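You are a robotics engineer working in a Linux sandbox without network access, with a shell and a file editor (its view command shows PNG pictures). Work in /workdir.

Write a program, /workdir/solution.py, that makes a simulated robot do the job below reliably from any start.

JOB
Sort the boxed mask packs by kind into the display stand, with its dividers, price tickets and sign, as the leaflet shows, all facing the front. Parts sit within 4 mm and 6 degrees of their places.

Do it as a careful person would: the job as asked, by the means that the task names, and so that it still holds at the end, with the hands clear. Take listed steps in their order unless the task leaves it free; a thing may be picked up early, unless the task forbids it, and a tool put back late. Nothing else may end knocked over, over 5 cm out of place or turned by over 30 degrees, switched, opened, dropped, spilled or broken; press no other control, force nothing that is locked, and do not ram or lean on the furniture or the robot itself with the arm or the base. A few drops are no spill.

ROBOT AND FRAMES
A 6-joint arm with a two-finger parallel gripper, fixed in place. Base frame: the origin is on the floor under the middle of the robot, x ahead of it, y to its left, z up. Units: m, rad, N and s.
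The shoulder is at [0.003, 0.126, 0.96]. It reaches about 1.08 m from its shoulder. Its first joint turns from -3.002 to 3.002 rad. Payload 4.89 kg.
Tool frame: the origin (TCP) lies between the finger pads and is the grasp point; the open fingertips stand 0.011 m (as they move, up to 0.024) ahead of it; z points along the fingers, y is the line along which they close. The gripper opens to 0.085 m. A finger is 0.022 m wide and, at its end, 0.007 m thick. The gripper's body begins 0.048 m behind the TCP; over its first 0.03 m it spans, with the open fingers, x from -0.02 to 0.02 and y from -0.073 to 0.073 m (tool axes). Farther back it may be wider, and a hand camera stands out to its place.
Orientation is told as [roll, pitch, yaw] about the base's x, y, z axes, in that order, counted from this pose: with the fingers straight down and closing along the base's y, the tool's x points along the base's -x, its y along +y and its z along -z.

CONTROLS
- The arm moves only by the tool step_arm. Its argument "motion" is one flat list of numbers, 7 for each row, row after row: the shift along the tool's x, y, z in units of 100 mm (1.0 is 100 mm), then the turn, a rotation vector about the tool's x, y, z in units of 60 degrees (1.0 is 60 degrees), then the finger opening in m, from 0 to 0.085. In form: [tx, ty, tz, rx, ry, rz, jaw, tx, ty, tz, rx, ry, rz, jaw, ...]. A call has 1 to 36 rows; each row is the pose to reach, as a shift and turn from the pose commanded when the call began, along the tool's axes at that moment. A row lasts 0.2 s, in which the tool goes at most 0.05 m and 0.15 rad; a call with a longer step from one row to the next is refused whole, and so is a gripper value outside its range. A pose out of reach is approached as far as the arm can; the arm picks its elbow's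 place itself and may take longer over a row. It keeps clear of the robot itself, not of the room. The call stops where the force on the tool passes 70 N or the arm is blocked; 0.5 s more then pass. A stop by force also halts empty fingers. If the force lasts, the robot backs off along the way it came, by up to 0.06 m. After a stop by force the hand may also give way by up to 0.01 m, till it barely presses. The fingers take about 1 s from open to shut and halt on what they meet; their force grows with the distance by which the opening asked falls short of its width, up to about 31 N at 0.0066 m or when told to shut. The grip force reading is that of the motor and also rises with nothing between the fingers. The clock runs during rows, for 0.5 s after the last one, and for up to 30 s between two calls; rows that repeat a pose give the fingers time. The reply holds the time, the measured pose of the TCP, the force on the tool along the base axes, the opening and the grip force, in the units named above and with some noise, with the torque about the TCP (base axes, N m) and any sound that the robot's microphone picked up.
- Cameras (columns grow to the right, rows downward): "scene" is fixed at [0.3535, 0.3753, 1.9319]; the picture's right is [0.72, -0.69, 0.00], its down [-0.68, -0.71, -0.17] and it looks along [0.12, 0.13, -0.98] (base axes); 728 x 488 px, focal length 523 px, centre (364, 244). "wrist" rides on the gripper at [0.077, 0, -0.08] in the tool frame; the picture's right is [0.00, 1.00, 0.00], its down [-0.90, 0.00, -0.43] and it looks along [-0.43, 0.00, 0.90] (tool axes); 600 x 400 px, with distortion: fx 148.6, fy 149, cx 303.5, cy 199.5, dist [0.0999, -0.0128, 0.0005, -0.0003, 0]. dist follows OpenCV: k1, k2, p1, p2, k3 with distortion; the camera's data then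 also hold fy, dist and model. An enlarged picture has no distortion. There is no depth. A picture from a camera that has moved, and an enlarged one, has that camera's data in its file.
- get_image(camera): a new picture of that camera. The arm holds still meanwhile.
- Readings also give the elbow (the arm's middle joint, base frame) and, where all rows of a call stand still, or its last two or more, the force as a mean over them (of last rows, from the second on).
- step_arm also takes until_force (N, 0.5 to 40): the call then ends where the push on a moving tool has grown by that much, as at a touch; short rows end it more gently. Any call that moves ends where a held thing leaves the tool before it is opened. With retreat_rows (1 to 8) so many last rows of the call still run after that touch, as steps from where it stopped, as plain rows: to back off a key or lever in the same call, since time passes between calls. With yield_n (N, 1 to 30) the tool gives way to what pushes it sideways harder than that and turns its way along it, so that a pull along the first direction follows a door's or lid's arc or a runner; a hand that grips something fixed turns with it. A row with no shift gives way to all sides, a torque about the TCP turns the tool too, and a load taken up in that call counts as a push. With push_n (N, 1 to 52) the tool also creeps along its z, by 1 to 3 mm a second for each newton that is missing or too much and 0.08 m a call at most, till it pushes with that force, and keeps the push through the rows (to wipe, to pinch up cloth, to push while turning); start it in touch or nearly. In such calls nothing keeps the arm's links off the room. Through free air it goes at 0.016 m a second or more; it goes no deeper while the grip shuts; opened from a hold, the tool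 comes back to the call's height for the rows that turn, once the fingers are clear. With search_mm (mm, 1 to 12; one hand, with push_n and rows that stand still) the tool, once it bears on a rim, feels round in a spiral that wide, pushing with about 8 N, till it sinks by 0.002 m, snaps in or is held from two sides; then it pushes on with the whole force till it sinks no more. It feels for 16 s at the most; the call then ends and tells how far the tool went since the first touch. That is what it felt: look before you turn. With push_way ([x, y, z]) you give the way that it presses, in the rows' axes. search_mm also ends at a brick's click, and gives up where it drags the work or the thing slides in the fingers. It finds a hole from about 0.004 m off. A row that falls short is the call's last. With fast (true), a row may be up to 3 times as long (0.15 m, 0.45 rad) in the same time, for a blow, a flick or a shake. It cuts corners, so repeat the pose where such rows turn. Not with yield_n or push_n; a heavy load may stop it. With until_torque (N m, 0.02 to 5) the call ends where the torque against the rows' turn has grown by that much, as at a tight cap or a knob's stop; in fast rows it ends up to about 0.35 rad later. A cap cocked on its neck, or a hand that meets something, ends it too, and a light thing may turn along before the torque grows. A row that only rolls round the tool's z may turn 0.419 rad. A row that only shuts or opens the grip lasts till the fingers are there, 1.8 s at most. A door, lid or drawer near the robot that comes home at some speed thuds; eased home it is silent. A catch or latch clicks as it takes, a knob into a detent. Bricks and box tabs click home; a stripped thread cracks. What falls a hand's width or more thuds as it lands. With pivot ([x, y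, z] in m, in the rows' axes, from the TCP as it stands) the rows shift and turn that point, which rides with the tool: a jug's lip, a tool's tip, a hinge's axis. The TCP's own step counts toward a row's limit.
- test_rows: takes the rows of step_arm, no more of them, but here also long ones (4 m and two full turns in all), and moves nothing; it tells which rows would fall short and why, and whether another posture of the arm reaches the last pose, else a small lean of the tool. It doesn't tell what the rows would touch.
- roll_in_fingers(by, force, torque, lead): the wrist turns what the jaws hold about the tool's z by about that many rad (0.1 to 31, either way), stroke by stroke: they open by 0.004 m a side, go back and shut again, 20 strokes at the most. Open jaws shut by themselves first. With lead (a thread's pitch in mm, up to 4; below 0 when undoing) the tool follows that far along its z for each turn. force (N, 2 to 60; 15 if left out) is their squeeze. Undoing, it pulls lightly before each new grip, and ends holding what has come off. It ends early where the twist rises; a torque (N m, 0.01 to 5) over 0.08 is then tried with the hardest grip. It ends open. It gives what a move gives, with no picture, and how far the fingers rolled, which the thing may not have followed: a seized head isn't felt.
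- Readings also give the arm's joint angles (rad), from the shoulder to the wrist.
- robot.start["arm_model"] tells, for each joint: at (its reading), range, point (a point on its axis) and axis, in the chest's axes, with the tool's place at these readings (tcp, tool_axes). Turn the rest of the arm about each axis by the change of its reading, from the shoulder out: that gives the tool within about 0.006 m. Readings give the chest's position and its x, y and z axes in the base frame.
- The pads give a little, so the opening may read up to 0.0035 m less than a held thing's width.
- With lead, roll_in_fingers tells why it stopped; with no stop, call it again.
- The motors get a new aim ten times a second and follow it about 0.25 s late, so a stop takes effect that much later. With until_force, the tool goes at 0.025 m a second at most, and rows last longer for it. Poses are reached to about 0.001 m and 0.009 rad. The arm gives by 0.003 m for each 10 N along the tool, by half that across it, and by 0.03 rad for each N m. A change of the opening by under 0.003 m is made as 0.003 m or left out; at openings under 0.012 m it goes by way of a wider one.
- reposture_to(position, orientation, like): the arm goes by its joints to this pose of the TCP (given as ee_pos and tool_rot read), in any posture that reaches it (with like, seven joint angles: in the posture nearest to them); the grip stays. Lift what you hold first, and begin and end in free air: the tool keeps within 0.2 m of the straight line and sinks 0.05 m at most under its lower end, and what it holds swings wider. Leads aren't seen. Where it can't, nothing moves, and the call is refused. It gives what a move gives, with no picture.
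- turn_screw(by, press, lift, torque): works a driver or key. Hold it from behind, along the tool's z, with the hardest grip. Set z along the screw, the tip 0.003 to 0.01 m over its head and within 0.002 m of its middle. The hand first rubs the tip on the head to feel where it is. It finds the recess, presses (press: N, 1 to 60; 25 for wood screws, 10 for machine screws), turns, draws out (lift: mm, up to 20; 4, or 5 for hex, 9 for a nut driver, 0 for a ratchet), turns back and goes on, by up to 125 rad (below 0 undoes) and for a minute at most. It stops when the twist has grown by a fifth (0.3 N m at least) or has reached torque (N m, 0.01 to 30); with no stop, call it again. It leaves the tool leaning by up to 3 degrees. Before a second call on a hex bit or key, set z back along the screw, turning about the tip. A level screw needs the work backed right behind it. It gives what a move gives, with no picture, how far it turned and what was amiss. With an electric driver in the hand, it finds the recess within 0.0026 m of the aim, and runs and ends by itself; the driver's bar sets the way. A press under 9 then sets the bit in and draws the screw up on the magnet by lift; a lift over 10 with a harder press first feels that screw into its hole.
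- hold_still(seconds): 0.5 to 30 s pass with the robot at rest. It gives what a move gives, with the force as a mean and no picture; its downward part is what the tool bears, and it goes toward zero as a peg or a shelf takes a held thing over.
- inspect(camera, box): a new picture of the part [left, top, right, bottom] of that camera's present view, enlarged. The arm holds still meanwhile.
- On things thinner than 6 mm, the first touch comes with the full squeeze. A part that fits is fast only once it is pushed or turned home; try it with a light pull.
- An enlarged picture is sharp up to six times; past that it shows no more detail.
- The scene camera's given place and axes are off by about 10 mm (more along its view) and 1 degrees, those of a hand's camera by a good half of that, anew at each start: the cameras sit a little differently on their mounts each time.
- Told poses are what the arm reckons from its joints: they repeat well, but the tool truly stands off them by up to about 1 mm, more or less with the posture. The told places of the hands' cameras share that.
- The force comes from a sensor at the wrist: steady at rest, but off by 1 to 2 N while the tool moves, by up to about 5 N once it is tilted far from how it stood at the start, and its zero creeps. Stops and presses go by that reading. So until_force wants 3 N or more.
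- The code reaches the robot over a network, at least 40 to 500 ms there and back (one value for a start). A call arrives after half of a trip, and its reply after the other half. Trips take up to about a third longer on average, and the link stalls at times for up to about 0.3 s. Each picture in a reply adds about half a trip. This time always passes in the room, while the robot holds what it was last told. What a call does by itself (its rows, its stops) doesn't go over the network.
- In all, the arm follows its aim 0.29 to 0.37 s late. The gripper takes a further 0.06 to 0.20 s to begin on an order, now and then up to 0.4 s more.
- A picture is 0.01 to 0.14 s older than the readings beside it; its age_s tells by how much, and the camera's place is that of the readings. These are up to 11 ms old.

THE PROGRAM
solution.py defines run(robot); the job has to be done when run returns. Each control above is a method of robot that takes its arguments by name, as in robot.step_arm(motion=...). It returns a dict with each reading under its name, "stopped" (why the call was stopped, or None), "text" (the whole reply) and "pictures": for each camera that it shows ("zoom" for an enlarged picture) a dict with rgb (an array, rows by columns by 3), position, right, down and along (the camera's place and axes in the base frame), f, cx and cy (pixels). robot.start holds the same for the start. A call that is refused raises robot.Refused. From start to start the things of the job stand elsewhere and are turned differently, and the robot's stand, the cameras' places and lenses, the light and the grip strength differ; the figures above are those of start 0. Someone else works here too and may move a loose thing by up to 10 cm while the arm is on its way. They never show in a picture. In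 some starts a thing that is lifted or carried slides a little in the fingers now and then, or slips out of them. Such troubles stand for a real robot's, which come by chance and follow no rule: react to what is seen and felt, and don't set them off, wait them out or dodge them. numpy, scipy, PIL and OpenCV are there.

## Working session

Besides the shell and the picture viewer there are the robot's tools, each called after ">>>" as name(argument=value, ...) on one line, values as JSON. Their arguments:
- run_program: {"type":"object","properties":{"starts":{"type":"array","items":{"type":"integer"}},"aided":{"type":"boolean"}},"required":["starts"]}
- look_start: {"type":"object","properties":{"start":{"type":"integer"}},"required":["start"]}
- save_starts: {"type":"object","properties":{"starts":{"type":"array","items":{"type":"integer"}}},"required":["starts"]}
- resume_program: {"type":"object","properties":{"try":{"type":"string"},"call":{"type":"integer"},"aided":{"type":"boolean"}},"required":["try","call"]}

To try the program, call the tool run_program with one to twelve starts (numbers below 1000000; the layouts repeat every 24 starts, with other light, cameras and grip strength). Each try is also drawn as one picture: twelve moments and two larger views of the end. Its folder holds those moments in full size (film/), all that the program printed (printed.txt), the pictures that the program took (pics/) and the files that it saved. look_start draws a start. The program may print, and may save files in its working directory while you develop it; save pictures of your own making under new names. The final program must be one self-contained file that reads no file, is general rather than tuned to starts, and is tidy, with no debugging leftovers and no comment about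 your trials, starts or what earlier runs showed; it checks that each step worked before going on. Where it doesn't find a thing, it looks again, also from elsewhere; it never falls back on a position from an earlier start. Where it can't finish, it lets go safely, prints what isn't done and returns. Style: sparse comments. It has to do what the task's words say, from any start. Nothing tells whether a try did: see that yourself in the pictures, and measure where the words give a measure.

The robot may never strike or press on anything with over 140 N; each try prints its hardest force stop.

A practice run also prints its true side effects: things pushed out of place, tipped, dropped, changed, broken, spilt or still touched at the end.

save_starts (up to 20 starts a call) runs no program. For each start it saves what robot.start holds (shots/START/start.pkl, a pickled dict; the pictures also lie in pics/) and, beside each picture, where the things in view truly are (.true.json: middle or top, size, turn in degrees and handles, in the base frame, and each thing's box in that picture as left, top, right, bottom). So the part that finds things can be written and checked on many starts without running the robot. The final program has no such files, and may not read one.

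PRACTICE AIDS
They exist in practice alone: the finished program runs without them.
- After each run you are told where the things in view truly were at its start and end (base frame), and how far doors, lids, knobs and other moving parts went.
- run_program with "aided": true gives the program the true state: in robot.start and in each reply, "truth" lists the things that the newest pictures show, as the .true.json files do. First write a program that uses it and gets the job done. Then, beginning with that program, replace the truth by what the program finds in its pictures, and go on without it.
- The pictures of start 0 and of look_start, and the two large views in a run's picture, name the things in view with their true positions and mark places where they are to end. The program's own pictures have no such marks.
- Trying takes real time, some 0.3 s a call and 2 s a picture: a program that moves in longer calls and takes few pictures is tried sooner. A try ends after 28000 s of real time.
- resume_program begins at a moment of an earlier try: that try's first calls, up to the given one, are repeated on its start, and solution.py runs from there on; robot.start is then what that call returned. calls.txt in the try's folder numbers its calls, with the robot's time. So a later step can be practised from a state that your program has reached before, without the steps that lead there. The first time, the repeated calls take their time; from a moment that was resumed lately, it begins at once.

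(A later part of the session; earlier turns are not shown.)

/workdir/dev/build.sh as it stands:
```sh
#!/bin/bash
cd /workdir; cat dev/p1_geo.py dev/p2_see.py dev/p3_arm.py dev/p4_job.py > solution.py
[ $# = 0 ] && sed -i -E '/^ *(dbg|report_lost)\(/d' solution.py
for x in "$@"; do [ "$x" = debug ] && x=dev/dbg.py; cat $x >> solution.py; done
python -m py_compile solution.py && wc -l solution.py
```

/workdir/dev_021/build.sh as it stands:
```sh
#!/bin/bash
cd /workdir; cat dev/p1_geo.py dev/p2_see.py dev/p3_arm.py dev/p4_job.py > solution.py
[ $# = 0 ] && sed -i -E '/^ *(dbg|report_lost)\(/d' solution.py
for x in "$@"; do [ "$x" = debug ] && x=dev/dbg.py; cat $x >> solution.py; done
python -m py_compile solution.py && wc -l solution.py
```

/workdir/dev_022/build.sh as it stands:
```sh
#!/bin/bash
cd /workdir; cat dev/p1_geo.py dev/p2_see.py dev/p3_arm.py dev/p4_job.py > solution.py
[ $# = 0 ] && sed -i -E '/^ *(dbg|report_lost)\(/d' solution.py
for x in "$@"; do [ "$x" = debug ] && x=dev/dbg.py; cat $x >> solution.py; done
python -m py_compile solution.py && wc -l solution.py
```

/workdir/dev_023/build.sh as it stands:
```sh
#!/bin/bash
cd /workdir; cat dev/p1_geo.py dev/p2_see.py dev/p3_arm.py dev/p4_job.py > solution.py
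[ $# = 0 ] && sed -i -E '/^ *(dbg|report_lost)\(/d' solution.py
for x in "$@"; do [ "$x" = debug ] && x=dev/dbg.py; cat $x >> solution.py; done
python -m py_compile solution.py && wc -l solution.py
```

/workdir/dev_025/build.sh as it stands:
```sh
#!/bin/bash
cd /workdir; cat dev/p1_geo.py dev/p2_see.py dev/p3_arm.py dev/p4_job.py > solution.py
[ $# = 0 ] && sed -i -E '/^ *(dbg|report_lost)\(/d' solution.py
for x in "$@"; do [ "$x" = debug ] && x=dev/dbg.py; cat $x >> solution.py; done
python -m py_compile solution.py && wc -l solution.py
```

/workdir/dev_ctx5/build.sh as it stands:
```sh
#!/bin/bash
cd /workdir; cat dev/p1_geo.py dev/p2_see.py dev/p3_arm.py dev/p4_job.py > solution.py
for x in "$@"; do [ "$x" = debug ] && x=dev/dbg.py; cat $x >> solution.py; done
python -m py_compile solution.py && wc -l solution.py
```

>>> run_program(starts=[139,140,141,142,143,144,145,146,147,148], aided=true)

```text
start 139: the program crashed; ended at 1339 s after 457 calls; force stops 0; side effects: md ticket pink on the floor; picture: runs/028_start139/film.png
truly, at the start (base frame, m): mask display stand middle [0.5, 0.654, 0.835], turned -53.0 degrees; lane divider middle [0.279, 0.6, 0.803], turned -134.0 degrees; lane divider middle [0.365, 0.517, 0.803], turned -134.0 degrees; lane divider middle [0.452, 0.433, 0.803], turned -134.0 degrees; black price ticket middle [0.371, 0.458, 0.769], turned -44.0 degrees; green price ticket middle [0.241, 0.583, 0.769], turned -44.0 degrees; white price ticket middle [0.436, 0.396, 0.769], turned -44.0 degrees; pink price ticket middle [0.306, 0.52, 0.769], turned -44.0 degrees; mask sign middle [0.391, 0.544, 0.791], turned -44.0 degrees; boxed kids mask pack middle [0.152, 0.75, 0.811], turned -42.0 degrees; boxed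 cloth mask pack middle [0.181, 0.782, 0.811], turned -42.0 degrees; boxed pale mask pack middle [0.21, 0.814, 0.811], turned -42.0 degrees; boxed cloth mask pack middle [0.239, 0.845, 0.811], turned 138.0 degrees; boxed kids mask pack middle [0.268, 0.877, 0.811], turned -42.0 degrees; boxed cloth mask pack middle [0.297, 0.909, 0.811], turned -42.0 degrees; boxed pink mask pack middle [0.583, 0.304, 0.811], turned -51.0 degrees
truly, at the end (base frame, m): mask display stand middle [0.5, 0.654, 0.835], turned -53.0 degrees; lane divider middle [0.441, 0.738, 0.804], turned -54.0 degrees; lane divider middle [0.357, 0.635, 0.756], turned -143.0 degrees; lane divider middle [0.564, 0.574, 0.804], turned -54.0 degrees; black price ticket middle [0.345, 0.731, 0.772], turned -53.0 degrees; green price ticket middle [0.241, 0.583, 0.769], turned -44.0 degrees; white price ticket middle [0.436, 0.395, 0.769], turned -44.0 degrees; pink price ticket middle [-0.206, -0.376, 0.001], turned 153.0 degrees; mask sign middle [0.488, 0.484, 0.757], turned -55.0 degrees; boxed kids mask pack middle [0.472, 0.698, 0.837], turned -54.0 degrees; boxed cloth mask pack middle [0.442, 0.804, 0.859], turned -54.0 degrees; boxed pale mask pack middle [0.533, 0.615, 0.837], turned -54.0 degrees; boxed cloth mask pack middle [0.382, 0.757, 0.815], turned -54.0 degrees; boxed kids mask pack middle [0.442, 0.675, 0.815], turned -54.0 degrees; boxed cloth mask pack middle [0.411, 0.78, 0.837], turned -54.0 degrees; boxed pink mask pack middle [0.625, 0.556, 0.859], turned -54.0 degrees
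Not in its place: divider 
Not in its place: ticket kids
Not in its place: ticket pink
Not in its place: ticket pale
Not in its place: sign 
real 1869s cpu 403s calls 457 views 149 robot time 1339.1
Traceback (most recent call last):
  File "solution.py", line 1607, in run
    _run2(robot); raise RuntimeError('stress build')
                  ^^^^^^^^^^^^^^^^^^^^^^^^^^^^^^^^^^
RuntimeError: stress build

start 140: the program crashed; ended at 884 s after 411 calls; force stops 0; side effects: none; picture: runs/028_start140/film.png
truly, at the start (base frame, m): mask display stand middle [0.509, 0.684, 0.835], turned -46.0 degrees; lane divider middle [0.311, 0.643, 0.803], turned -135.0 degrees; lane divider middle [0.396, 0.559, 0.803], turned -135.0 degrees; lane divider middle [0.481, 0.474, 0.803], turned -135.0 degrees; black price ticket middle [0.401, 0.5, 0.769], turned -45.0 degrees; green price ticket middle [0.274, 0.627, 0.769], turned -45.0 degrees; white price ticket middle [0.465, 0.436, 0.769], turned -45.0 degrees; pink price ticket middle [0.337, 0.564, 0.769], turned -45.0 degrees; mask sign middle [0.423, 0.585, 0.791], turned -45.0 degrees; boxed kids mask pack middle [0.144, 0.821, 0.811], turned -50.0 degrees; boxed cloth mask pack middle [0.177, 0.849, 0.811], turned -50.0 degrees; boxed pale mask pack middle [0.209, 0.877, 0.811], turned -50.0 degrees; boxed cloth mask pack middle [0.242, 0.905, 0.811], turned 130.0 degrees; boxed kids mask pack middle [0.275, 0.933, 0.811], turned -50.0 degrees; boxed cloth mask pack middle [0.307, 0.961, 0.811], turned -50.0 degrees; boxed pink mask pack middle [0.649, 0.317, 0.811], turned -39.0 degrees
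truly, at the end (base frame, m): mask display stand middle [0.509, 0.684, 0.835], turned -46.0 degrees; lane divider middle [0.439, 0.759, 0.804], turned -46.0 degrees; lane divider middle [0.511, 0.686, 0.804], turned -46.0 degrees; lane divider middle [0.583, 0.613, 0.804], turned -46.0 degrees; black price ticket middle [0.343, 0.737, 0.772], turned -46.0 degrees; green price ticket middle [0.417, 0.666, 0.772], turned -46.0 degrees; white price ticket middle [0.487, 0.591, 0.772], turned -45.0 degrees; pink price ticket middle [0.559, 0.518, 0.772], turned -46.0 degrees; mask sign middle [0.568, 0.741, 0.947], turned -45.0 degrees; boxed kids mask pack middle [0.476, 0.723, 0.837], turned -46.0 degrees; boxed cloth mask pack middle [0.43, 0.822, 0.859], turned -45.0 degrees; boxed pale mask pack middle [0.547, 0.649, 0.837], turned -45.0 degrees; boxed cloth mask pack middle [0.377, 0.769, 0.815], turned -45.0 degrees; boxed kids mask pack middle [0.448, 0.696, 0.815], turned -46.0 degrees; boxed cloth mask pack middle [0.404, 0.795, 0.837], turned -46.0 degrees; boxed pink mask pack middle [0.647, 0.602, 0.859], turned -46.0 degrees
real 997s cpu 45s calls 411 views 132 robot time 884.1
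Traceback (most recent call last):
  File "solution.py", line 1607, in run
    _run2(robot); raise RuntimeError('stress build')
                  ^^^^^^^^^^^^^^^^^^^^^^^^^^^^^^^^^^
RuntimeError: stress build

start 141: the program crashed; ended at 1230 s after 506 calls; force stops 0; side effects: none; picture: runs/028_start141/film.png
truly, at the start (base frame, m): mask display stand middle [0.456, 0.685, 0.835], turned -38.0 degrees; lane divider middle [0.225, 0.616, 0.803], turned -142.0 degrees; lane divider middle [0.299, 0.522, 0.803], turned -142.0 degrees; lane divider middle [0.373, 0.427, 0.803], turned -142.0 degrees; black price ticket middle [0.297, 0.463, 0.769], turned -52.0 degrees; green price ticket middle [0.186, 0.605, 0.769], turned -52.0 degrees; white price ticket middle [0.352, 0.392, 0.769], turned -52.0 degrees; pink price ticket middle [0.241, 0.534, 0.769], turned -52.0 degrees; mask sign middle [0.329, 0.545, 0.791], turned -52.0 degrees; boxed kids mask pack middle [0.074, 0.754, 0.811], turned -34.0 degrees; boxed cloth mask pack middle [0.099, 0.79, 0.811], turned -34.0 degrees; boxed pale mask pack middle [0.123, 0.825, 0.811], turned -34.0 degrees; boxed cloth mask pack middle [0.147, 0.861, 0.811], turned 146.0 degrees; boxed kids mask pack middle [0.171, 0.897, 0.811], turned -34.0 degrees; boxed cloth mask pack middle [0.195, 0.932, 0.811], turned -34.0 degrees; boxed pink mask pack middle [0.546, 0.291, 0.811], turned -32.0 degrees
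truly, at the end (base frame, m): mask display stand middle [0.456, 0.685, 0.835], turned -38.0 degrees; lane divider middle [0.376, 0.75, 0.804], turned -38.0 degrees; lane divider middle [0.457, 0.686, 0.804], turned -38.0 degrees; lane divider middle [0.537, 0.624, 0.804], turned -38.0 degrees; black price ticket middle [0.285, 0.715, 0.772], turned -38.0 degrees; green price ticket middle [0.366, 0.653, 0.772], turned -38.0 degrees; white price ticket middle [0.445, 0.589, 0.772], turned -38.0 degrees; pink price ticket middle [0.321, 0.604, 0.768], turned 43.0 degrees; mask sign middle [0.505, 0.749, 0.947], turned -38.0 degrees; boxed kids mask pack middle [0.417, 0.719, 0.837], turned -38.0 degrees; boxed cloth mask pack middle [0.36, 0.811, 0.859], turned -38.0 degrees; boxed pale mask pack middle [0.499, 0.655, 0.837], turned -38.0 degrees; boxed cloth mask pack middle [0.313, 0.75, 0.815], turned -38.0 degrees; boxed kids mask pack middle [0.394, 0.688, 0.815], turned -38.0 degrees; boxed cloth mask pack middle [0.336, 0.782, 0.837], turned -38.0 degrees; boxed pink mask pack middle [0.601, 0.623, 0.859], turned -39.0 degrees
Not in its place: ticket pink
real 1668s cpu 293s calls 506 views 160 robot time 1230.3
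Traceback (most recent call last):
  File "solution.py", line 1607, in run
    _run2(robot); raise RuntimeError('stress build')
                  ^^^^^^^^^^^^^^^^^^^^^^^^^^^^^^^^^^
RuntimeError: stress build

start 142: the program crashed; ended at 1374 s after 530 calls; force stops 0; side effects: none; picture: runs/028_start142/film.png
truly, at the start (base frame, m): mask display stand middle [0.583, 0.662, 0.835], turned -46.0 degrees; lane divider middle [0.346, 0.606, 0.803], turned -131.0 degrees; lane divider middle [0.436, 0.527, 0.803], turned -131.0 degrees; lane divider middle [0.527, 0.448, 0.803], turned -131.0 degrees; black price ticket middle [0.445, 0.469, 0.769], turned -41.0 degrees; green price ticket middle [0.31, 0.587, 0.769], turned -41.0 degrees; white price ticket middle [0.513, 0.41, 0.769], turned -41.0 degrees; pink price ticket middle [0.378, 0.528, 0.769], turned -41.0 degrees; mask sign middle [0.461, 0.556, 0.791], turned -41.0 degrees; boxed kids mask pack middle [0.211, 0.737, 0.811], turned -43.0 degrees; boxed cloth mask pack middle [0.24, 0.769, 0.811], turned -43.0 degrees; boxed pale mask pack middle [0.27, 0.8, 0.811], turned -43.0 degrees; boxed cloth mask pack middle [0.3, 0.831, 0.811], turned 137.0 degrees; boxed kids mask pack middle [0.329, 0.862, 0.811], turned -43.0 degrees; boxed cloth mask pack middle [0.359, 0.893, 0.811], turned -43.0 degrees; boxed pink mask pack middle [0.645, 0.328, 0.811], turned -50.0 degrees
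truly, at the end (base frame, m): mask display stand middle [0.583, 0.662, 0.835], turned -46.0 degrees; lane divider middle [0.514, 0.737, 0.804], turned -46.0 degrees; lane divider middle [0.655, 0.59, 0.804], turned -46.0 degrees; lane divider middle [0.586, 0.664, 0.804], turned -46.0 degrees; black price ticket middle [0.418, 0.715, 0.772], turned -46.0 degrees; green price ticket middle [0.305, 0.592, 0.769], turned 139.0 degrees; white price ticket middle [0.56, 0.569, 0.772], turned -46.0 degrees; pink price ticket middle [0.631, 0.495, 0.772], turned -45.0 degrees; mask sign middle [0.775, 0.84, 0.742], turned -130.0 degrees; boxed kids mask pack middle [0.576, 0.726, 0.859], turned -46.0 degrees; boxed cloth mask pack middle [0.507, 0.8, 0.859], turned -46.0 degrees; boxed pale mask pack middle [0.649, 0.652, 0.859], turned -46.0 degrees; boxed cloth mask pack middle [0.45, 0.748, 0.815], turned -46.0 degrees; boxed kids mask pack middle [0.522, 0.674, 0.815], turned -46.0 degrees; boxed cloth mask pack middle [0.479, 0.775, 0.837], turned -46.0 degrees; boxed pink mask pack middle [0.719, 0.58, 0.859], turned -46.0 degrees
Not in its place: ticket kids
Not in its place: sign 
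real 1958s cpu 387s calls 530 views 170 robot time 1373.7
Traceback (most recent call last):
  File "solution.py", line 1607, in run
    _run2(robot); raise RuntimeError('stress build')
                  ^^^^^^^^^^^^^^^^^^^^^^^^^^^^^^^^^^
RuntimeError: stress build

start 143: the program crashed; ended at 1084 s after 464 calls; force stops 0; side effects: none; picture: runs/028_start143/film.png
truly, at the start (base frame, m): mask display stand middle [0.442, 0.546, 0.835], turned -44.0 degrees; lane divider middle [0.24, 0.502, 0.803], turned -135.0 degrees; lane divider middle [0.325, 0.417, 0.803], turned -135.0 degrees; lane divider middle [0.41, 0.332, 0.803], turned -135.0 degrees; black price ticket middle [0.33, 0.359, 0.769], turned -45.0 degrees; green price ticket middle [0.203, 0.486, 0.769], turned -45.0 degrees; white price ticket middle [0.394, 0.295, 0.769], turned -45.0 degrees; pink price ticket middle [0.267, 0.422, 0.769], turned -45.0 degrees; mask sign middle [0.352, 0.444, 0.791], turned -45.0 degrees; boxed kids mask pack middle [0.087, 0.684, 0.811], turned -60.0 degrees; boxed cloth mask pack middle [0.124, 0.706, 0.811], turned -60.0 degrees; boxed pale mask pack middle [0.161, 0.727, 0.811], turned -60.0 degrees; boxed cloth mask pack middle [0.198, 0.749, 0.811], turned 120.0 degrees; boxed kids mask pack middle [0.236, 0.77, 0.811], turned -60.0 degrees; boxed cloth mask pack middle [0.273, 0.792, 0.811], turned -60.0 degrees; boxed pink mask pack middle [0.542, 0.209, 0.811], turned -41.0 degrees
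truly, at the end (base frame, m): mask display stand middle [0.442, 0.546, 0.835], turned -44.0 degrees; lane divider middle [0.37, 0.619, 0.804], turned -45.0 degrees; lane divider middle [0.444, 0.548, 0.804], turned -44.0 degrees; lane divider middle [0.517, 0.478, 0.804], turned -44.0 degrees; black price ticket middle [0.274, 0.593, 0.772], turned -44.0 degrees; green price ticket middle [0.349, 0.523, 0.772], turned -44.0 degrees; white price ticket middle [0.422, 0.453, 0.772], turned -44.0 degrees; pink price ticket middle [0.496, 0.382, 0.772], turned -44.0 degrees; mask sign middle [0.499, 0.605, 0.947], turned -44.0 degrees; boxed kids mask pack middle [0.408, 0.584, 0.837], turned -45.0 degrees; boxed cloth mask pack middle [0.361, 0.682, 0.859], turned -44.0 degrees; boxed pale mask pack middle [0.482, 0.513, 0.837], turned -45.0 degrees; boxed cloth mask pack middle [0.309, 0.627, 0.815], turned -45.0 degrees; boxed kids mask pack middle [0.381, 0.556, 0.815], turned -45.0 degrees; boxed cloth mask pack middle [0.333, 0.655, 0.837], turned -44.0 degrees; boxed pink mask pack middle [0.582, 0.469, 0.859], turned -45.0 degrees
real 1178s cpu 76s calls 464 views 151 robot time 1083.8
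Traceback (most recent call last):
  File "solution.py", line 1607, in run
    _run2(robot); raise RuntimeError('stress build')
                  ^^^^^^^^^^^^^^^^^^^^^^^^^^^^^^^^^^
RuntimeError: stress build

start 144: the program crashed; ended at 1232 s after 514 calls; force stops 0; side effects: none; picture: runs/028_start144/film.png
truly, at the start (base frame, m): mask display stand middle [0.536, 0.712, 0.835], turned -44.0 degrees; lane divider middle [0.324, 0.654, 0.803], turned -134.0 degrees; lane divider middle [0.41, 0.57, 0.803], turned -134.0 degrees; lane divider middle [0.496, 0.486, 0.803], turned -134.0 degrees; black price ticket middle [0.415, 0.512, 0.769], turned -44.0 degrees; green price ticket middle [0.287, 0.638, 0.769], turned -44.0 degrees; white price ticket middle [0.48, 0.449, 0.769], turned -44.0 degrees; pink price ticket middle [0.351, 0.575, 0.769], turned -44.0 degrees; mask sign middle [0.437, 0.598, 0.791], turned -44.0 degrees; boxed kids mask pack middle [0.142, 0.817, 0.811], turned -53.0 degrees; boxed cloth mask pack middle [0.177, 0.842, 0.811], turned -53.0 degrees; boxed pale mask pack middle [0.211, 0.868, 0.811], turned -53.0 degrees; boxed cloth mask pack middle [0.246, 0.894, 0.811], turned 127.0 degrees; boxed kids mask pack middle [0.28, 0.919, 0.811], turned -53.0 degrees; boxed cloth mask pack middle [0.315, 0.945, 0.811], turned -53.0 degrees; boxed pink mask pack middle [0.629, 0.35, 0.811], turned -51.0 degrees
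truly, at the end (base frame, m): mask display stand middle [0.536, 0.712, 0.835], turned -44.0 degrees; lane divider middle [0.464, 0.785, 0.804], turned -44.0 degrees; lane divider middle [0.538, 0.715, 0.804], turned -44.0 degrees; lane divider middle [0.611, 0.643, 0.804], turned -45.0 degrees; black price ticket middle [0.369, 0.76, 0.772], turned -44.0 degrees; green price ticket middle [0.442, 0.69, 0.772], turned -44.0 degrees; white price ticket middle [0.516, 0.618, 0.772], turned -44.0 degrees; pink price ticket middle [0.589, 0.547, 0.772], turned -44.0 degrees; mask sign middle [0.592, 0.77, 0.947], turned -44.0 degrees; boxed kids mask pack middle [0.502, 0.749, 0.837], turned -44.0 degrees; boxed cloth mask pack middle [0.454, 0.847, 0.859], turned -45.0 degrees; boxed pale mask pack middle [0.574, 0.678, 0.837], turned -44.0 degrees; boxed cloth mask pack middle [0.401, 0.794, 0.815], turned -45.0 degrees; boxed kids mask pack middle [0.474, 0.722, 0.815], turned -44.0 degrees; boxed cloth mask pack middle [0.427, 0.821, 0.837], turned -44.0 degrees; boxed pink mask pack middle [0.675, 0.634, 0.859], turned -45.0 degrees
real 1505s cpu 185s calls 514 views 166 robot time 1232.0
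Traceback (most recent call last):
  File "solution.py", line 1607, in run
    _run2(robot); raise RuntimeError('stress build')
                  ^^^^^^^^^^^^^^^^^^^^^^^^^^^^^^^^^^
RuntimeError: stress build

start 145: the program crashed; ended at 1707 s after 653 calls; force stops 0; side effects: none; picture: runs/028_start145/film.png
truly, at the start (base frame, m): mask display stand middle [0.521, 0.551, 0.835], turned -45.0 degrees; lane divider middle [0.301, 0.493, 0.803], turned -132.0 degrees; lane divider middle [0.39, 0.413, 0.803], turned -132.0 degrees; lane divider middle [0.48, 0.333, 0.803], turned -132.0 degrees; black price ticket middle [0.399, 0.354, 0.769], turned -42.0 degrees; green price ticket middle [0.264, 0.474, 0.769], turned -42.0 degrees; white price ticket middle [0.466, 0.295, 0.769], turned -42.0 degrees; pink price ticket middle [0.331, 0.414, 0.769], turned -42.0 degrees; mask sign middle [0.416, 0.441, 0.791], turned -42.0 degrees; boxed kids mask pack middle [0.189, 0.623, 0.811], turned -31.0 degrees; boxed cloth mask pack middle [0.211, 0.66, 0.811], turned -31.0 degrees; boxed pale mask pack middle [0.233, 0.696, 0.811], turned -31.0 degrees; boxed cloth mask pack middle [0.255, 0.733, 0.811], turned 149.0 degrees; boxed kids mask pack middle [0.278, 0.77, 0.811], turned -31.0 degrees; boxed cloth mask pack middle [0.3, 0.807, 0.811], turned -31.0 degrees; boxed pink mask pack middle [0.647, 0.189, 0.811], turned -47.0 degrees
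truly, at the end (base frame, m): mask display stand middle [0.521, 0.551, 0.835], turned -45.0 degrees; lane divider middle [0.523, 0.554, 0.804], turned -45.0 degrees; lane divider middle [0.597, 0.481, 0.804], turned -45.0 degrees; lane divider middle [0.451, 0.625, 0.804], turned -45.0 degrees; black price ticket middle [0.357, 0.603, 0.772], turned -45.0 degrees; green price ticket middle [0.428, 0.53, 0.772], turned -45.0 degrees; white price ticket middle [0.507, 0.464, 0.762], turned -45.0 degrees; pink price ticket middle [0.573, 0.386, 0.772], turned -45.0 degrees; mask sign middle [0.579, 0.61, 0.947], turned -45.0 degrees; boxed kids mask pack middle [0.514, 0.617, 0.859], turned -45.0 degrees; boxed cloth mask pack middle [0.441, 0.688, 0.859], turned -45.0 degrees; boxed pale mask pack middle [0.587, 0.545, 0.859], turned -44.0 degrees; boxed cloth mask pack middle [0.387, 0.635, 0.815], turned -45.0 degrees; boxed kids mask pack middle [0.46, 0.563, 0.815], turned -45.0 degrees; boxed cloth mask pack middle [0.414, 0.66, 0.837], turned -44.0 degrees; boxed pink mask pack middle [0.659, 0.474, 0.859], turned -44.0 degrees
Not in its place: ticket pale
real 2170s cpu 384s calls 653 views 216 robot time 1706.5
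Traceback (most recent call last):
  File "solution.py", line 1607, in run
    _run2(robot); raise RuntimeError('stress build')
                  ^^^^^^^^^^^^^^^^^^^^^^^^^^^^^^^^^^
RuntimeError: stress build

start 146: the program crashed; ended at 1181 s after 507 calls; force stops 0; side effects: none; picture: runs/028_start146/film.png
truly, at the start (base frame, m): mask display stand middle [0.382, 0.68, 0.835], turned -42.0 degrees; lane divider middle [0.168, 0.637, 0.803], turned -138.0 degrees; lane divider middle [0.248, 0.547, 0.803], turned -138.0 degrees; lane divider middle [0.328, 0.458, 0.803], turned -138.0 degrees; black price ticket middle [0.25, 0.489, 0.769], turned -48.0 degrees; green price ticket middle [0.129, 0.622, 0.769], turned -48.0 degrees; white price ticket middle [0.31, 0.422, 0.769], turned -48.0 degrees; pink price ticket middle [0.19, 0.556, 0.769], turned -48.0 degrees; mask sign middle [0.276, 0.573, 0.791], turned -48.0 degrees; boxed kids mask pack middle [0.058, 0.776, 0.811], turned -36.0 degrees; boxed cloth mask pack middle [0.083, 0.811, 0.811], turned -36.0 degrees; boxed pale mask pack middle [0.108, 0.846, 0.811], turned -36.0 degrees; boxed cloth mask pack middle [0.133, 0.881, 0.811], turned 144.0 degrees; boxed kids mask pack middle [0.158, 0.916, 0.811], turned -36.0 degrees; boxed cloth mask pack middle [0.184, 0.951, 0.811], turned -36.0 degrees; boxed pink mask pack middle [0.492, 0.363, 0.811], turned -44.0 degrees
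truly, at the end (base frame, m): mask display stand middle [0.382, 0.68, 0.835], turned -42.0 degrees; lane divider middle [0.308, 0.751, 0.804], turned -42.0 degrees; lane divider middle [0.383, 0.682, 0.804], turned -41.0 degrees; lane divider middle [0.46, 0.614, 0.804], turned -41.0 degrees; black price ticket middle [0.213, 0.721, 0.772], turned -42.0 degrees; green price ticket middle [0.29, 0.653, 0.772], turned -42.0 degrees; white price ticket middle [0.366, 0.585, 0.772], turned -41.0 degrees; pink price ticket middle [0.442, 0.517, 0.772], turned -41.0 degrees; mask sign middle [0.436, 0.741, 0.947], turned -42.0 degrees; boxed kids mask pack middle [0.347, 0.717, 0.837], turned -42.0 degrees; boxed cloth mask pack middle [0.295, 0.812, 0.859], turned -42.0 degrees; boxed pale mask pack middle [0.422, 0.648, 0.837], turned -42.0 degrees; boxed cloth mask pack middle [0.245, 0.757, 0.815], turned -42.0 degrees; boxed kids mask pack middle [0.321, 0.689, 0.815], turned -42.0 degrees; boxed cloth mask pack middle [0.271, 0.785, 0.837], turned -42.0 degrees; boxed pink mask pack middle [0.524, 0.609, 0.859], turned -42.0 degrees
real 1479s cpu 170s calls 507 views 159 robot time 1181.4
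Traceback (most recent call last):
  File "solution.py", line 1607, in run
    _run2(robot); raise RuntimeError('stress build')
                  ^^^^^^^^^^^^^^^^^^^^^^^^^^^^^^^^^^
RuntimeError: stress build

start 147: the program crashed; ended at 1401 s after 473 calls; force stops 0; side effects: md ticket kids on the floor; picture: runs/028_start147/film.png
truly, at the start (base frame, m): mask display stand middle [0.528, 0.602, 0.835], turned -42.0 degrees; lane divider middle [0.297, 0.562, 0.803], turned -135.0 degrees; lane divider middle [0.381, 0.476, 0.803], turned -135.0 degrees; lane divider middle [0.466, 0.391, 0.803], turned -135.0 degrees; black price ticket middle [0.386, 0.418, 0.769], turned -45.0 degrees; green price ticket middle [0.259, 0.546, 0.769], turned -45.0 degrees; white price ticket middle [0.449, 0.354, 0.769], turned -45.0 degrees; pink price ticket middle [0.323, 0.482, 0.769], turned -45.0 degrees; mask sign middle [0.408, 0.503, 0.791], turned -45.0 degrees; boxed kids mask pack middle [0.195, 0.713, 0.811], turned -38.0 degrees; boxed cloth mask pack middle [0.222, 0.747, 0.811], turned -38.0 degrees; boxed pale mask pack middle [0.249, 0.78, 0.811], turned -38.0 degrees; boxed cloth mask pack middle [0.276, 0.814, 0.811], turned 142.0 degrees; boxed kids mask pack middle [0.302, 0.848, 0.811], turned -38.0 degrees; boxed cloth mask pack middle [0.329, 0.881, 0.811], turned -38.0 degrees; boxed pink mask pack middle [0.62, 0.29, 0.811], turned -51.0 degrees
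truly, at the end (base frame, m): mask display stand middle [0.528, 0.602, 0.835], turned -42.0 degrees; lane divider middle [0.454, 0.672, 0.804], turned -42.0 degrees; lane divider middle [0.53, 0.604, 0.804], turned -42.0 degrees; lane divider middle [0.606, 0.536, 0.804], turned -42.0 degrees; black price ticket middle [0.36, 0.643, 0.772], turned -42.0 degrees; green price ticket middle [-0.201, 0.711, 0.001], turned -148.0 degrees; white price ticket middle [0.513, 0.507, 0.772], turned -42.0 degrees; pink price ticket middle [0.365, 0.575, 0.746], turned -173.0 degrees; mask sign middle [0.528, 0.604, 0.947], turned -45.0 degrees; boxed kids mask pack middle [0.518, 0.666, 0.859], turned -42.0 degrees; boxed cloth mask pack middle [0.443, 0.735, 0.859], turned -42.0 degrees; boxed pale mask pack middle [0.595, 0.598, 0.859], turned -42.0 degrees; boxed cloth mask pack middle [0.392, 0.677, 0.815], turned -42.0 degrees; boxed kids mask pack middle [0.468, 0.611, 0.815], turned -42.0 degrees; boxed cloth mask pack middle [0.416, 0.706, 0.837], turned -42.0 degrees; boxed pink mask pack middle [0.671, 0.531, 0.859], turned -42.0 degrees
Not in its place: ticket kids
Not in its place: ticket pink
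Not in its place: sign 
real 2035s cpu 510s calls 473 views 155 robot time 1400.9
Traceback (most recent call last):
  File "solution.py", line 1607, in run
    _run2(robot); raise RuntimeError('stress build')
                  ^^^^^^^^^^^^^^^^^^^^^^^^^^^^^^^^^^
RuntimeError: stress build

start 148: the program crashed; ended at 925 s after 431 calls; force stops 0; side effects: none; picture: runs/028_start148/film.png
truly, at the start (base frame, m): mask display stand middle [0.417, 0.641, 0.835], turned -52.0 degrees; lane divider middle [0.156, 0.568, 0.803], turned -137.0 degrees; lane divider middle [0.238, 0.481, 0.803], turned -137.0 degrees; lane divider middle [0.321, 0.393, 0.803], turned -137.0 degrees; black price ticket middle [0.242, 0.422, 0.769], turned -47.0 degrees; green price ticket middle [0.118, 0.553, 0.769], turned -47.0 degrees; white price ticket middle [0.303, 0.356, 0.769], turned -47.0 degrees; pink price ticket middle [0.18, 0.487, 0.769], turned -47.0 degrees; mask sign middle [0.266, 0.507, 0.791], turned -47.0 degrees; boxed kids mask pack middle [0.023, 0.733, 0.811], turned -44.0 degrees; boxed cloth mask pack middle [0.053, 0.763, 0.811], turned -44.0 degrees; boxed pale mask pack middle [0.084, 0.794, 0.811], turned -44.0 degrees; boxed cloth mask pack middle [0.114, 0.825, 0.811], turned 136.0 degrees; boxed kids mask pack middle [0.144, 0.855, 0.811], turned -44.0 degrees; boxed cloth mask pack middle [0.174, 0.886, 0.811], turned -44.0 degrees; boxed pink mask pack middle [0.49, 0.295, 0.811], turned -53.0 degrees
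truly, at the end (base frame, m): mask display stand middle [0.417, 0.641, 0.835], turned -52.0 degrees; lane divider middle [0.356, 0.722, 0.804], turned -51.0 degrees; lane divider middle [0.42, 0.643, 0.804], turned -51.0 degrees; lane divider middle [0.179, 0.491, 0.761], turned -136.0 degrees; black price ticket middle [0.259, 0.711, 0.772], turned -52.0 degrees; green price ticket middle [0.322, 0.631, 0.772], turned -52.0 degrees; white price ticket middle [0.385, 0.551, 0.772], turned -53.0 degrees; pink price ticket middle [0.448, 0.47, 0.772], turned -52.0 degrees; mask sign middle [0.482, 0.691, 0.947], turned -51.0 degrees; boxed kids mask pack middle [0.389, 0.682, 0.837], turned -51.0 degrees; boxed cloth mask pack middle [0.355, 0.787, 0.859], turned -51.0 degrees; boxed pale mask pack middle [0.451, 0.601, 0.837], turned -51.0 degrees; boxed cloth mask pack middle [0.295, 0.739, 0.815], turned -51.0 degrees; boxed kids mask pack middle [0.358, 0.659, 0.815], turned -51.0 degrees; boxed cloth mask pack middle [0.325, 0.762, 0.837], turned -51.0 degrees; boxed pink mask pack middle [0.545, 0.544, 0.859], turned -51.0 degrees
Not in its place: divider 
real 1085s cpu 109s calls 431 views 136 robot time 924.6
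Traceback (most recent call last):
  File "solution.py", line 1607, in run
    _run2(robot); raise RuntimeError('stress build')
                  ^^^^^^^^^^^^^^^^^^^^^^^^^^^^^^^^^^
RuntimeError: stress build
```

```bash
cd /workdir; dev/build.sh; for s in 139 140 141 142 143 144 145 146 147 148; do echo "## $s"; grep -v "^real\|^Trace\|^  \|^Runt\|^truly" runs/028_start$s/printed.txt | uniq -c | cut -c1-90 | awk '{$1=$1};1' | tr '\n' ';' | cut -c1-1100; echo; done
```

```text
1489 solution.py
## 139
1 Not in its place: divider;1 Not in its place: ticket kids;1 Not in its place: ticket pink;1 Not in its place: ticket pale;1 Not in its place: sign;

## 140

## 141
1 Not in its place: ticket pink;

## 142
1 Not in its place: ticket kids;1 Not in its place: sign;

## 143

## 144

## 145
1 Not in its place: ticket pale;

## 146

## 147
1 Not in its place: ticket kids;1 Not in its place: ticket pink;1 Not in its place: sign;

## 148
1 Not in its place: divider;
```

```bash
cd /workdir; cat dev/dbg.py | head -60; for s in 139 141 142; do echo "## $s"; python dev/events.py 028 $s | cut -c1-170 | tail -45; done
```

```text
# ---- debug hooks (not in the final program)
import pickle as _pk, time as _time, traceback as _tb
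_SH = dict(STAND=STAND, RACK=RACK, TRAY=TRAY, PACK=PACK, DIVIDER=DIVIDER, TICKET=TICKET, SIGN=SIGN, PALM=PALM)
_D = dict(n=0, job=None, f=None, t=open('dbg.txt', 'w'))
import builtins as _b
def dbg(*a): _b.print(*a, file=_D['t'], flush=True)
def print(*a):
    dbg(*a)
    if str(a[0]).startswith(('real', 'Not in', 'Trace')) or 'Error' in str(a[0]): _b.print(*a)
def _snap():
    j = _D['job']; nm = {id(v): k for k, v in _SH.items()}
    return [(t.name, nm.get(id(t.shape), round(j.arm.width / MM)), t.paint, j.things.index(t.parent) if t.parent else None, t.local.copy()) for t in j.things]
def _log(*rec):
    if _D['f'] is None: _D['f'] = open('log.pkl', 'wb')
    _pk.dump(rec, _D['f']); _D['f'].flush()
_vi = View.__init__
def _vinit(self, picture, things, mount=np.eye(4)):
    _vi(self, picture, things, mount); _D['n'] += 1; self.n = _D['n']
    _log('view', self.n, {k: v for k, v in picture.items() if k != 'rgb'}, cv2.imencode('.png', picture['rgb'])[1].tobytes(), mount, _snap())
View.__init__ = _vinit
_ji = Job.__init__
def _jinit(self, robot):
    _ji(self, robot); _D['job'] = self
Job.__init__ = _jinit
_TN = dict(stand='display stand', rack='rack', tray='tray', divider='divider', ticket='ticket', sign='mask sign', pack='pack')
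def terr(t, truth=None):
    truth = truth or _D.get('truth') or []
    c = (t.shape.corners.min(0) + t.shape.corners.max(0)) / 2; T = t.T; w = apply(T, c)
    cand = [x for x in truth if _TN[t.name] in x['name']]
    if not cand: return None
    x = min(cand, key=lambda x: norm(w - x['centre']))
    e = (x['centre'] - w) @ T[:3, :3] / MM
    if norm(e) > 30 and t.parent is not None and t.parent.name != 'hand': return None
    yaw = (x['yaw'] + (90 if t.name == 'divider' else 0) - yaw_of(T) / DEG + 180) % 360 - 180
    return np.r_[e, yaw, x['tilt'], np.arccos(min(T[2, 2], 1)) / DEG]
def ftr(e): return '' if e is None else ' TRUE-EST ' + ' '.join(f'{x:.1f}' for x in e[:4]) + f' tilt {e[4]:.0f}/{e[5]:.1f}'
def report_lost(part, near):
    j = _D['job']; cand = [x for x in _D.get('truth') or [] if _TN[part.name] in x['name']]
    cand = [x for x in cand if all(norm(np.array(x['centre']) - p.corners.mean(0)) > 0.012 for p in j.parts if p.name == part.name and p is not part)]
    for x in cand[:2]:
        dbg('LOST', x['name'], 'stand frame', np.round(apply(inv(j.stand.T), np.array(x['centre'])) * 1000), 'from drop', np.round((x['centre'] - near) @ j.stand.T[:3, :3] * 1000), 'yaw', round(x['yaw'] - yaw_of(j.stand.T) / DEG), 'tilt', x['tilt'])
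def _wrap(fn):
    def w(view, group, *a, **k):
        before, T0 = _snap(), group[0].T
        r = fn(view, group, *a, **k)
        idx = [_D['job'].things.index(t) for t in group]
        d = twist(inv(T0) @ group[0].T) / np.repeat((MM, DEG), 3)
        ns = [v.n for v in view] if isinstance(view, list) else [view.n]; view = view[-1] if isinstance(view, list) else view
        dbg(f'   [v{view.n} {fn.__name__} {group[0].name}{idx[0]} f={view.f:.0f}] {r:.2f} d=' + ' '.join(f'{x:.1f}' for x in d) + ftr(terr(group[0])))
        for n in ns: _log(fn.__name__, n, idx, a, k, r, before, _snap())
        return r
    return w
align = _wrap(align); sweep_colours = _wrap(sweep_colours)
class _Spy:
    def __init__(s, r): s._r = r; s.start = r.start; s.Refused = r.Refused; s.n = 0
    def __getattr__(s, name):
        def call(**k):
            o = getattr(s._r, name)(**k); s.n += 1; s.t = o.get('time_s', getattr(s, 't', 0))
## 139
028_start139  |divdi g1.6/1.4/3.2 "DROPPED divider down0.15" found 0.05 stand "divider not seen" found 0.82 None "no way take hold divider" |divdi "no way take hold divid
## 141
028_start141  |ticcl "DROPPED cloth lift0.17" found 0.91 rack |ticcl P0.6 P-6.4 |ticki "DROPPED kids lift0.15" found 1.0 None |ticki>tray p0.1/0/-0.4/0.51 |ticki>rack P-9
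## 142
028_start142  |ticcl P-6.9 |ticki "DROPPED kids lift0.12" found 0.86 None |ticki>tray p-25.1/19.7/31/0.72 |ticki>rack p8/13.5/-9.8/0.43 P-9.0 "no way take hold ticket" |t
```

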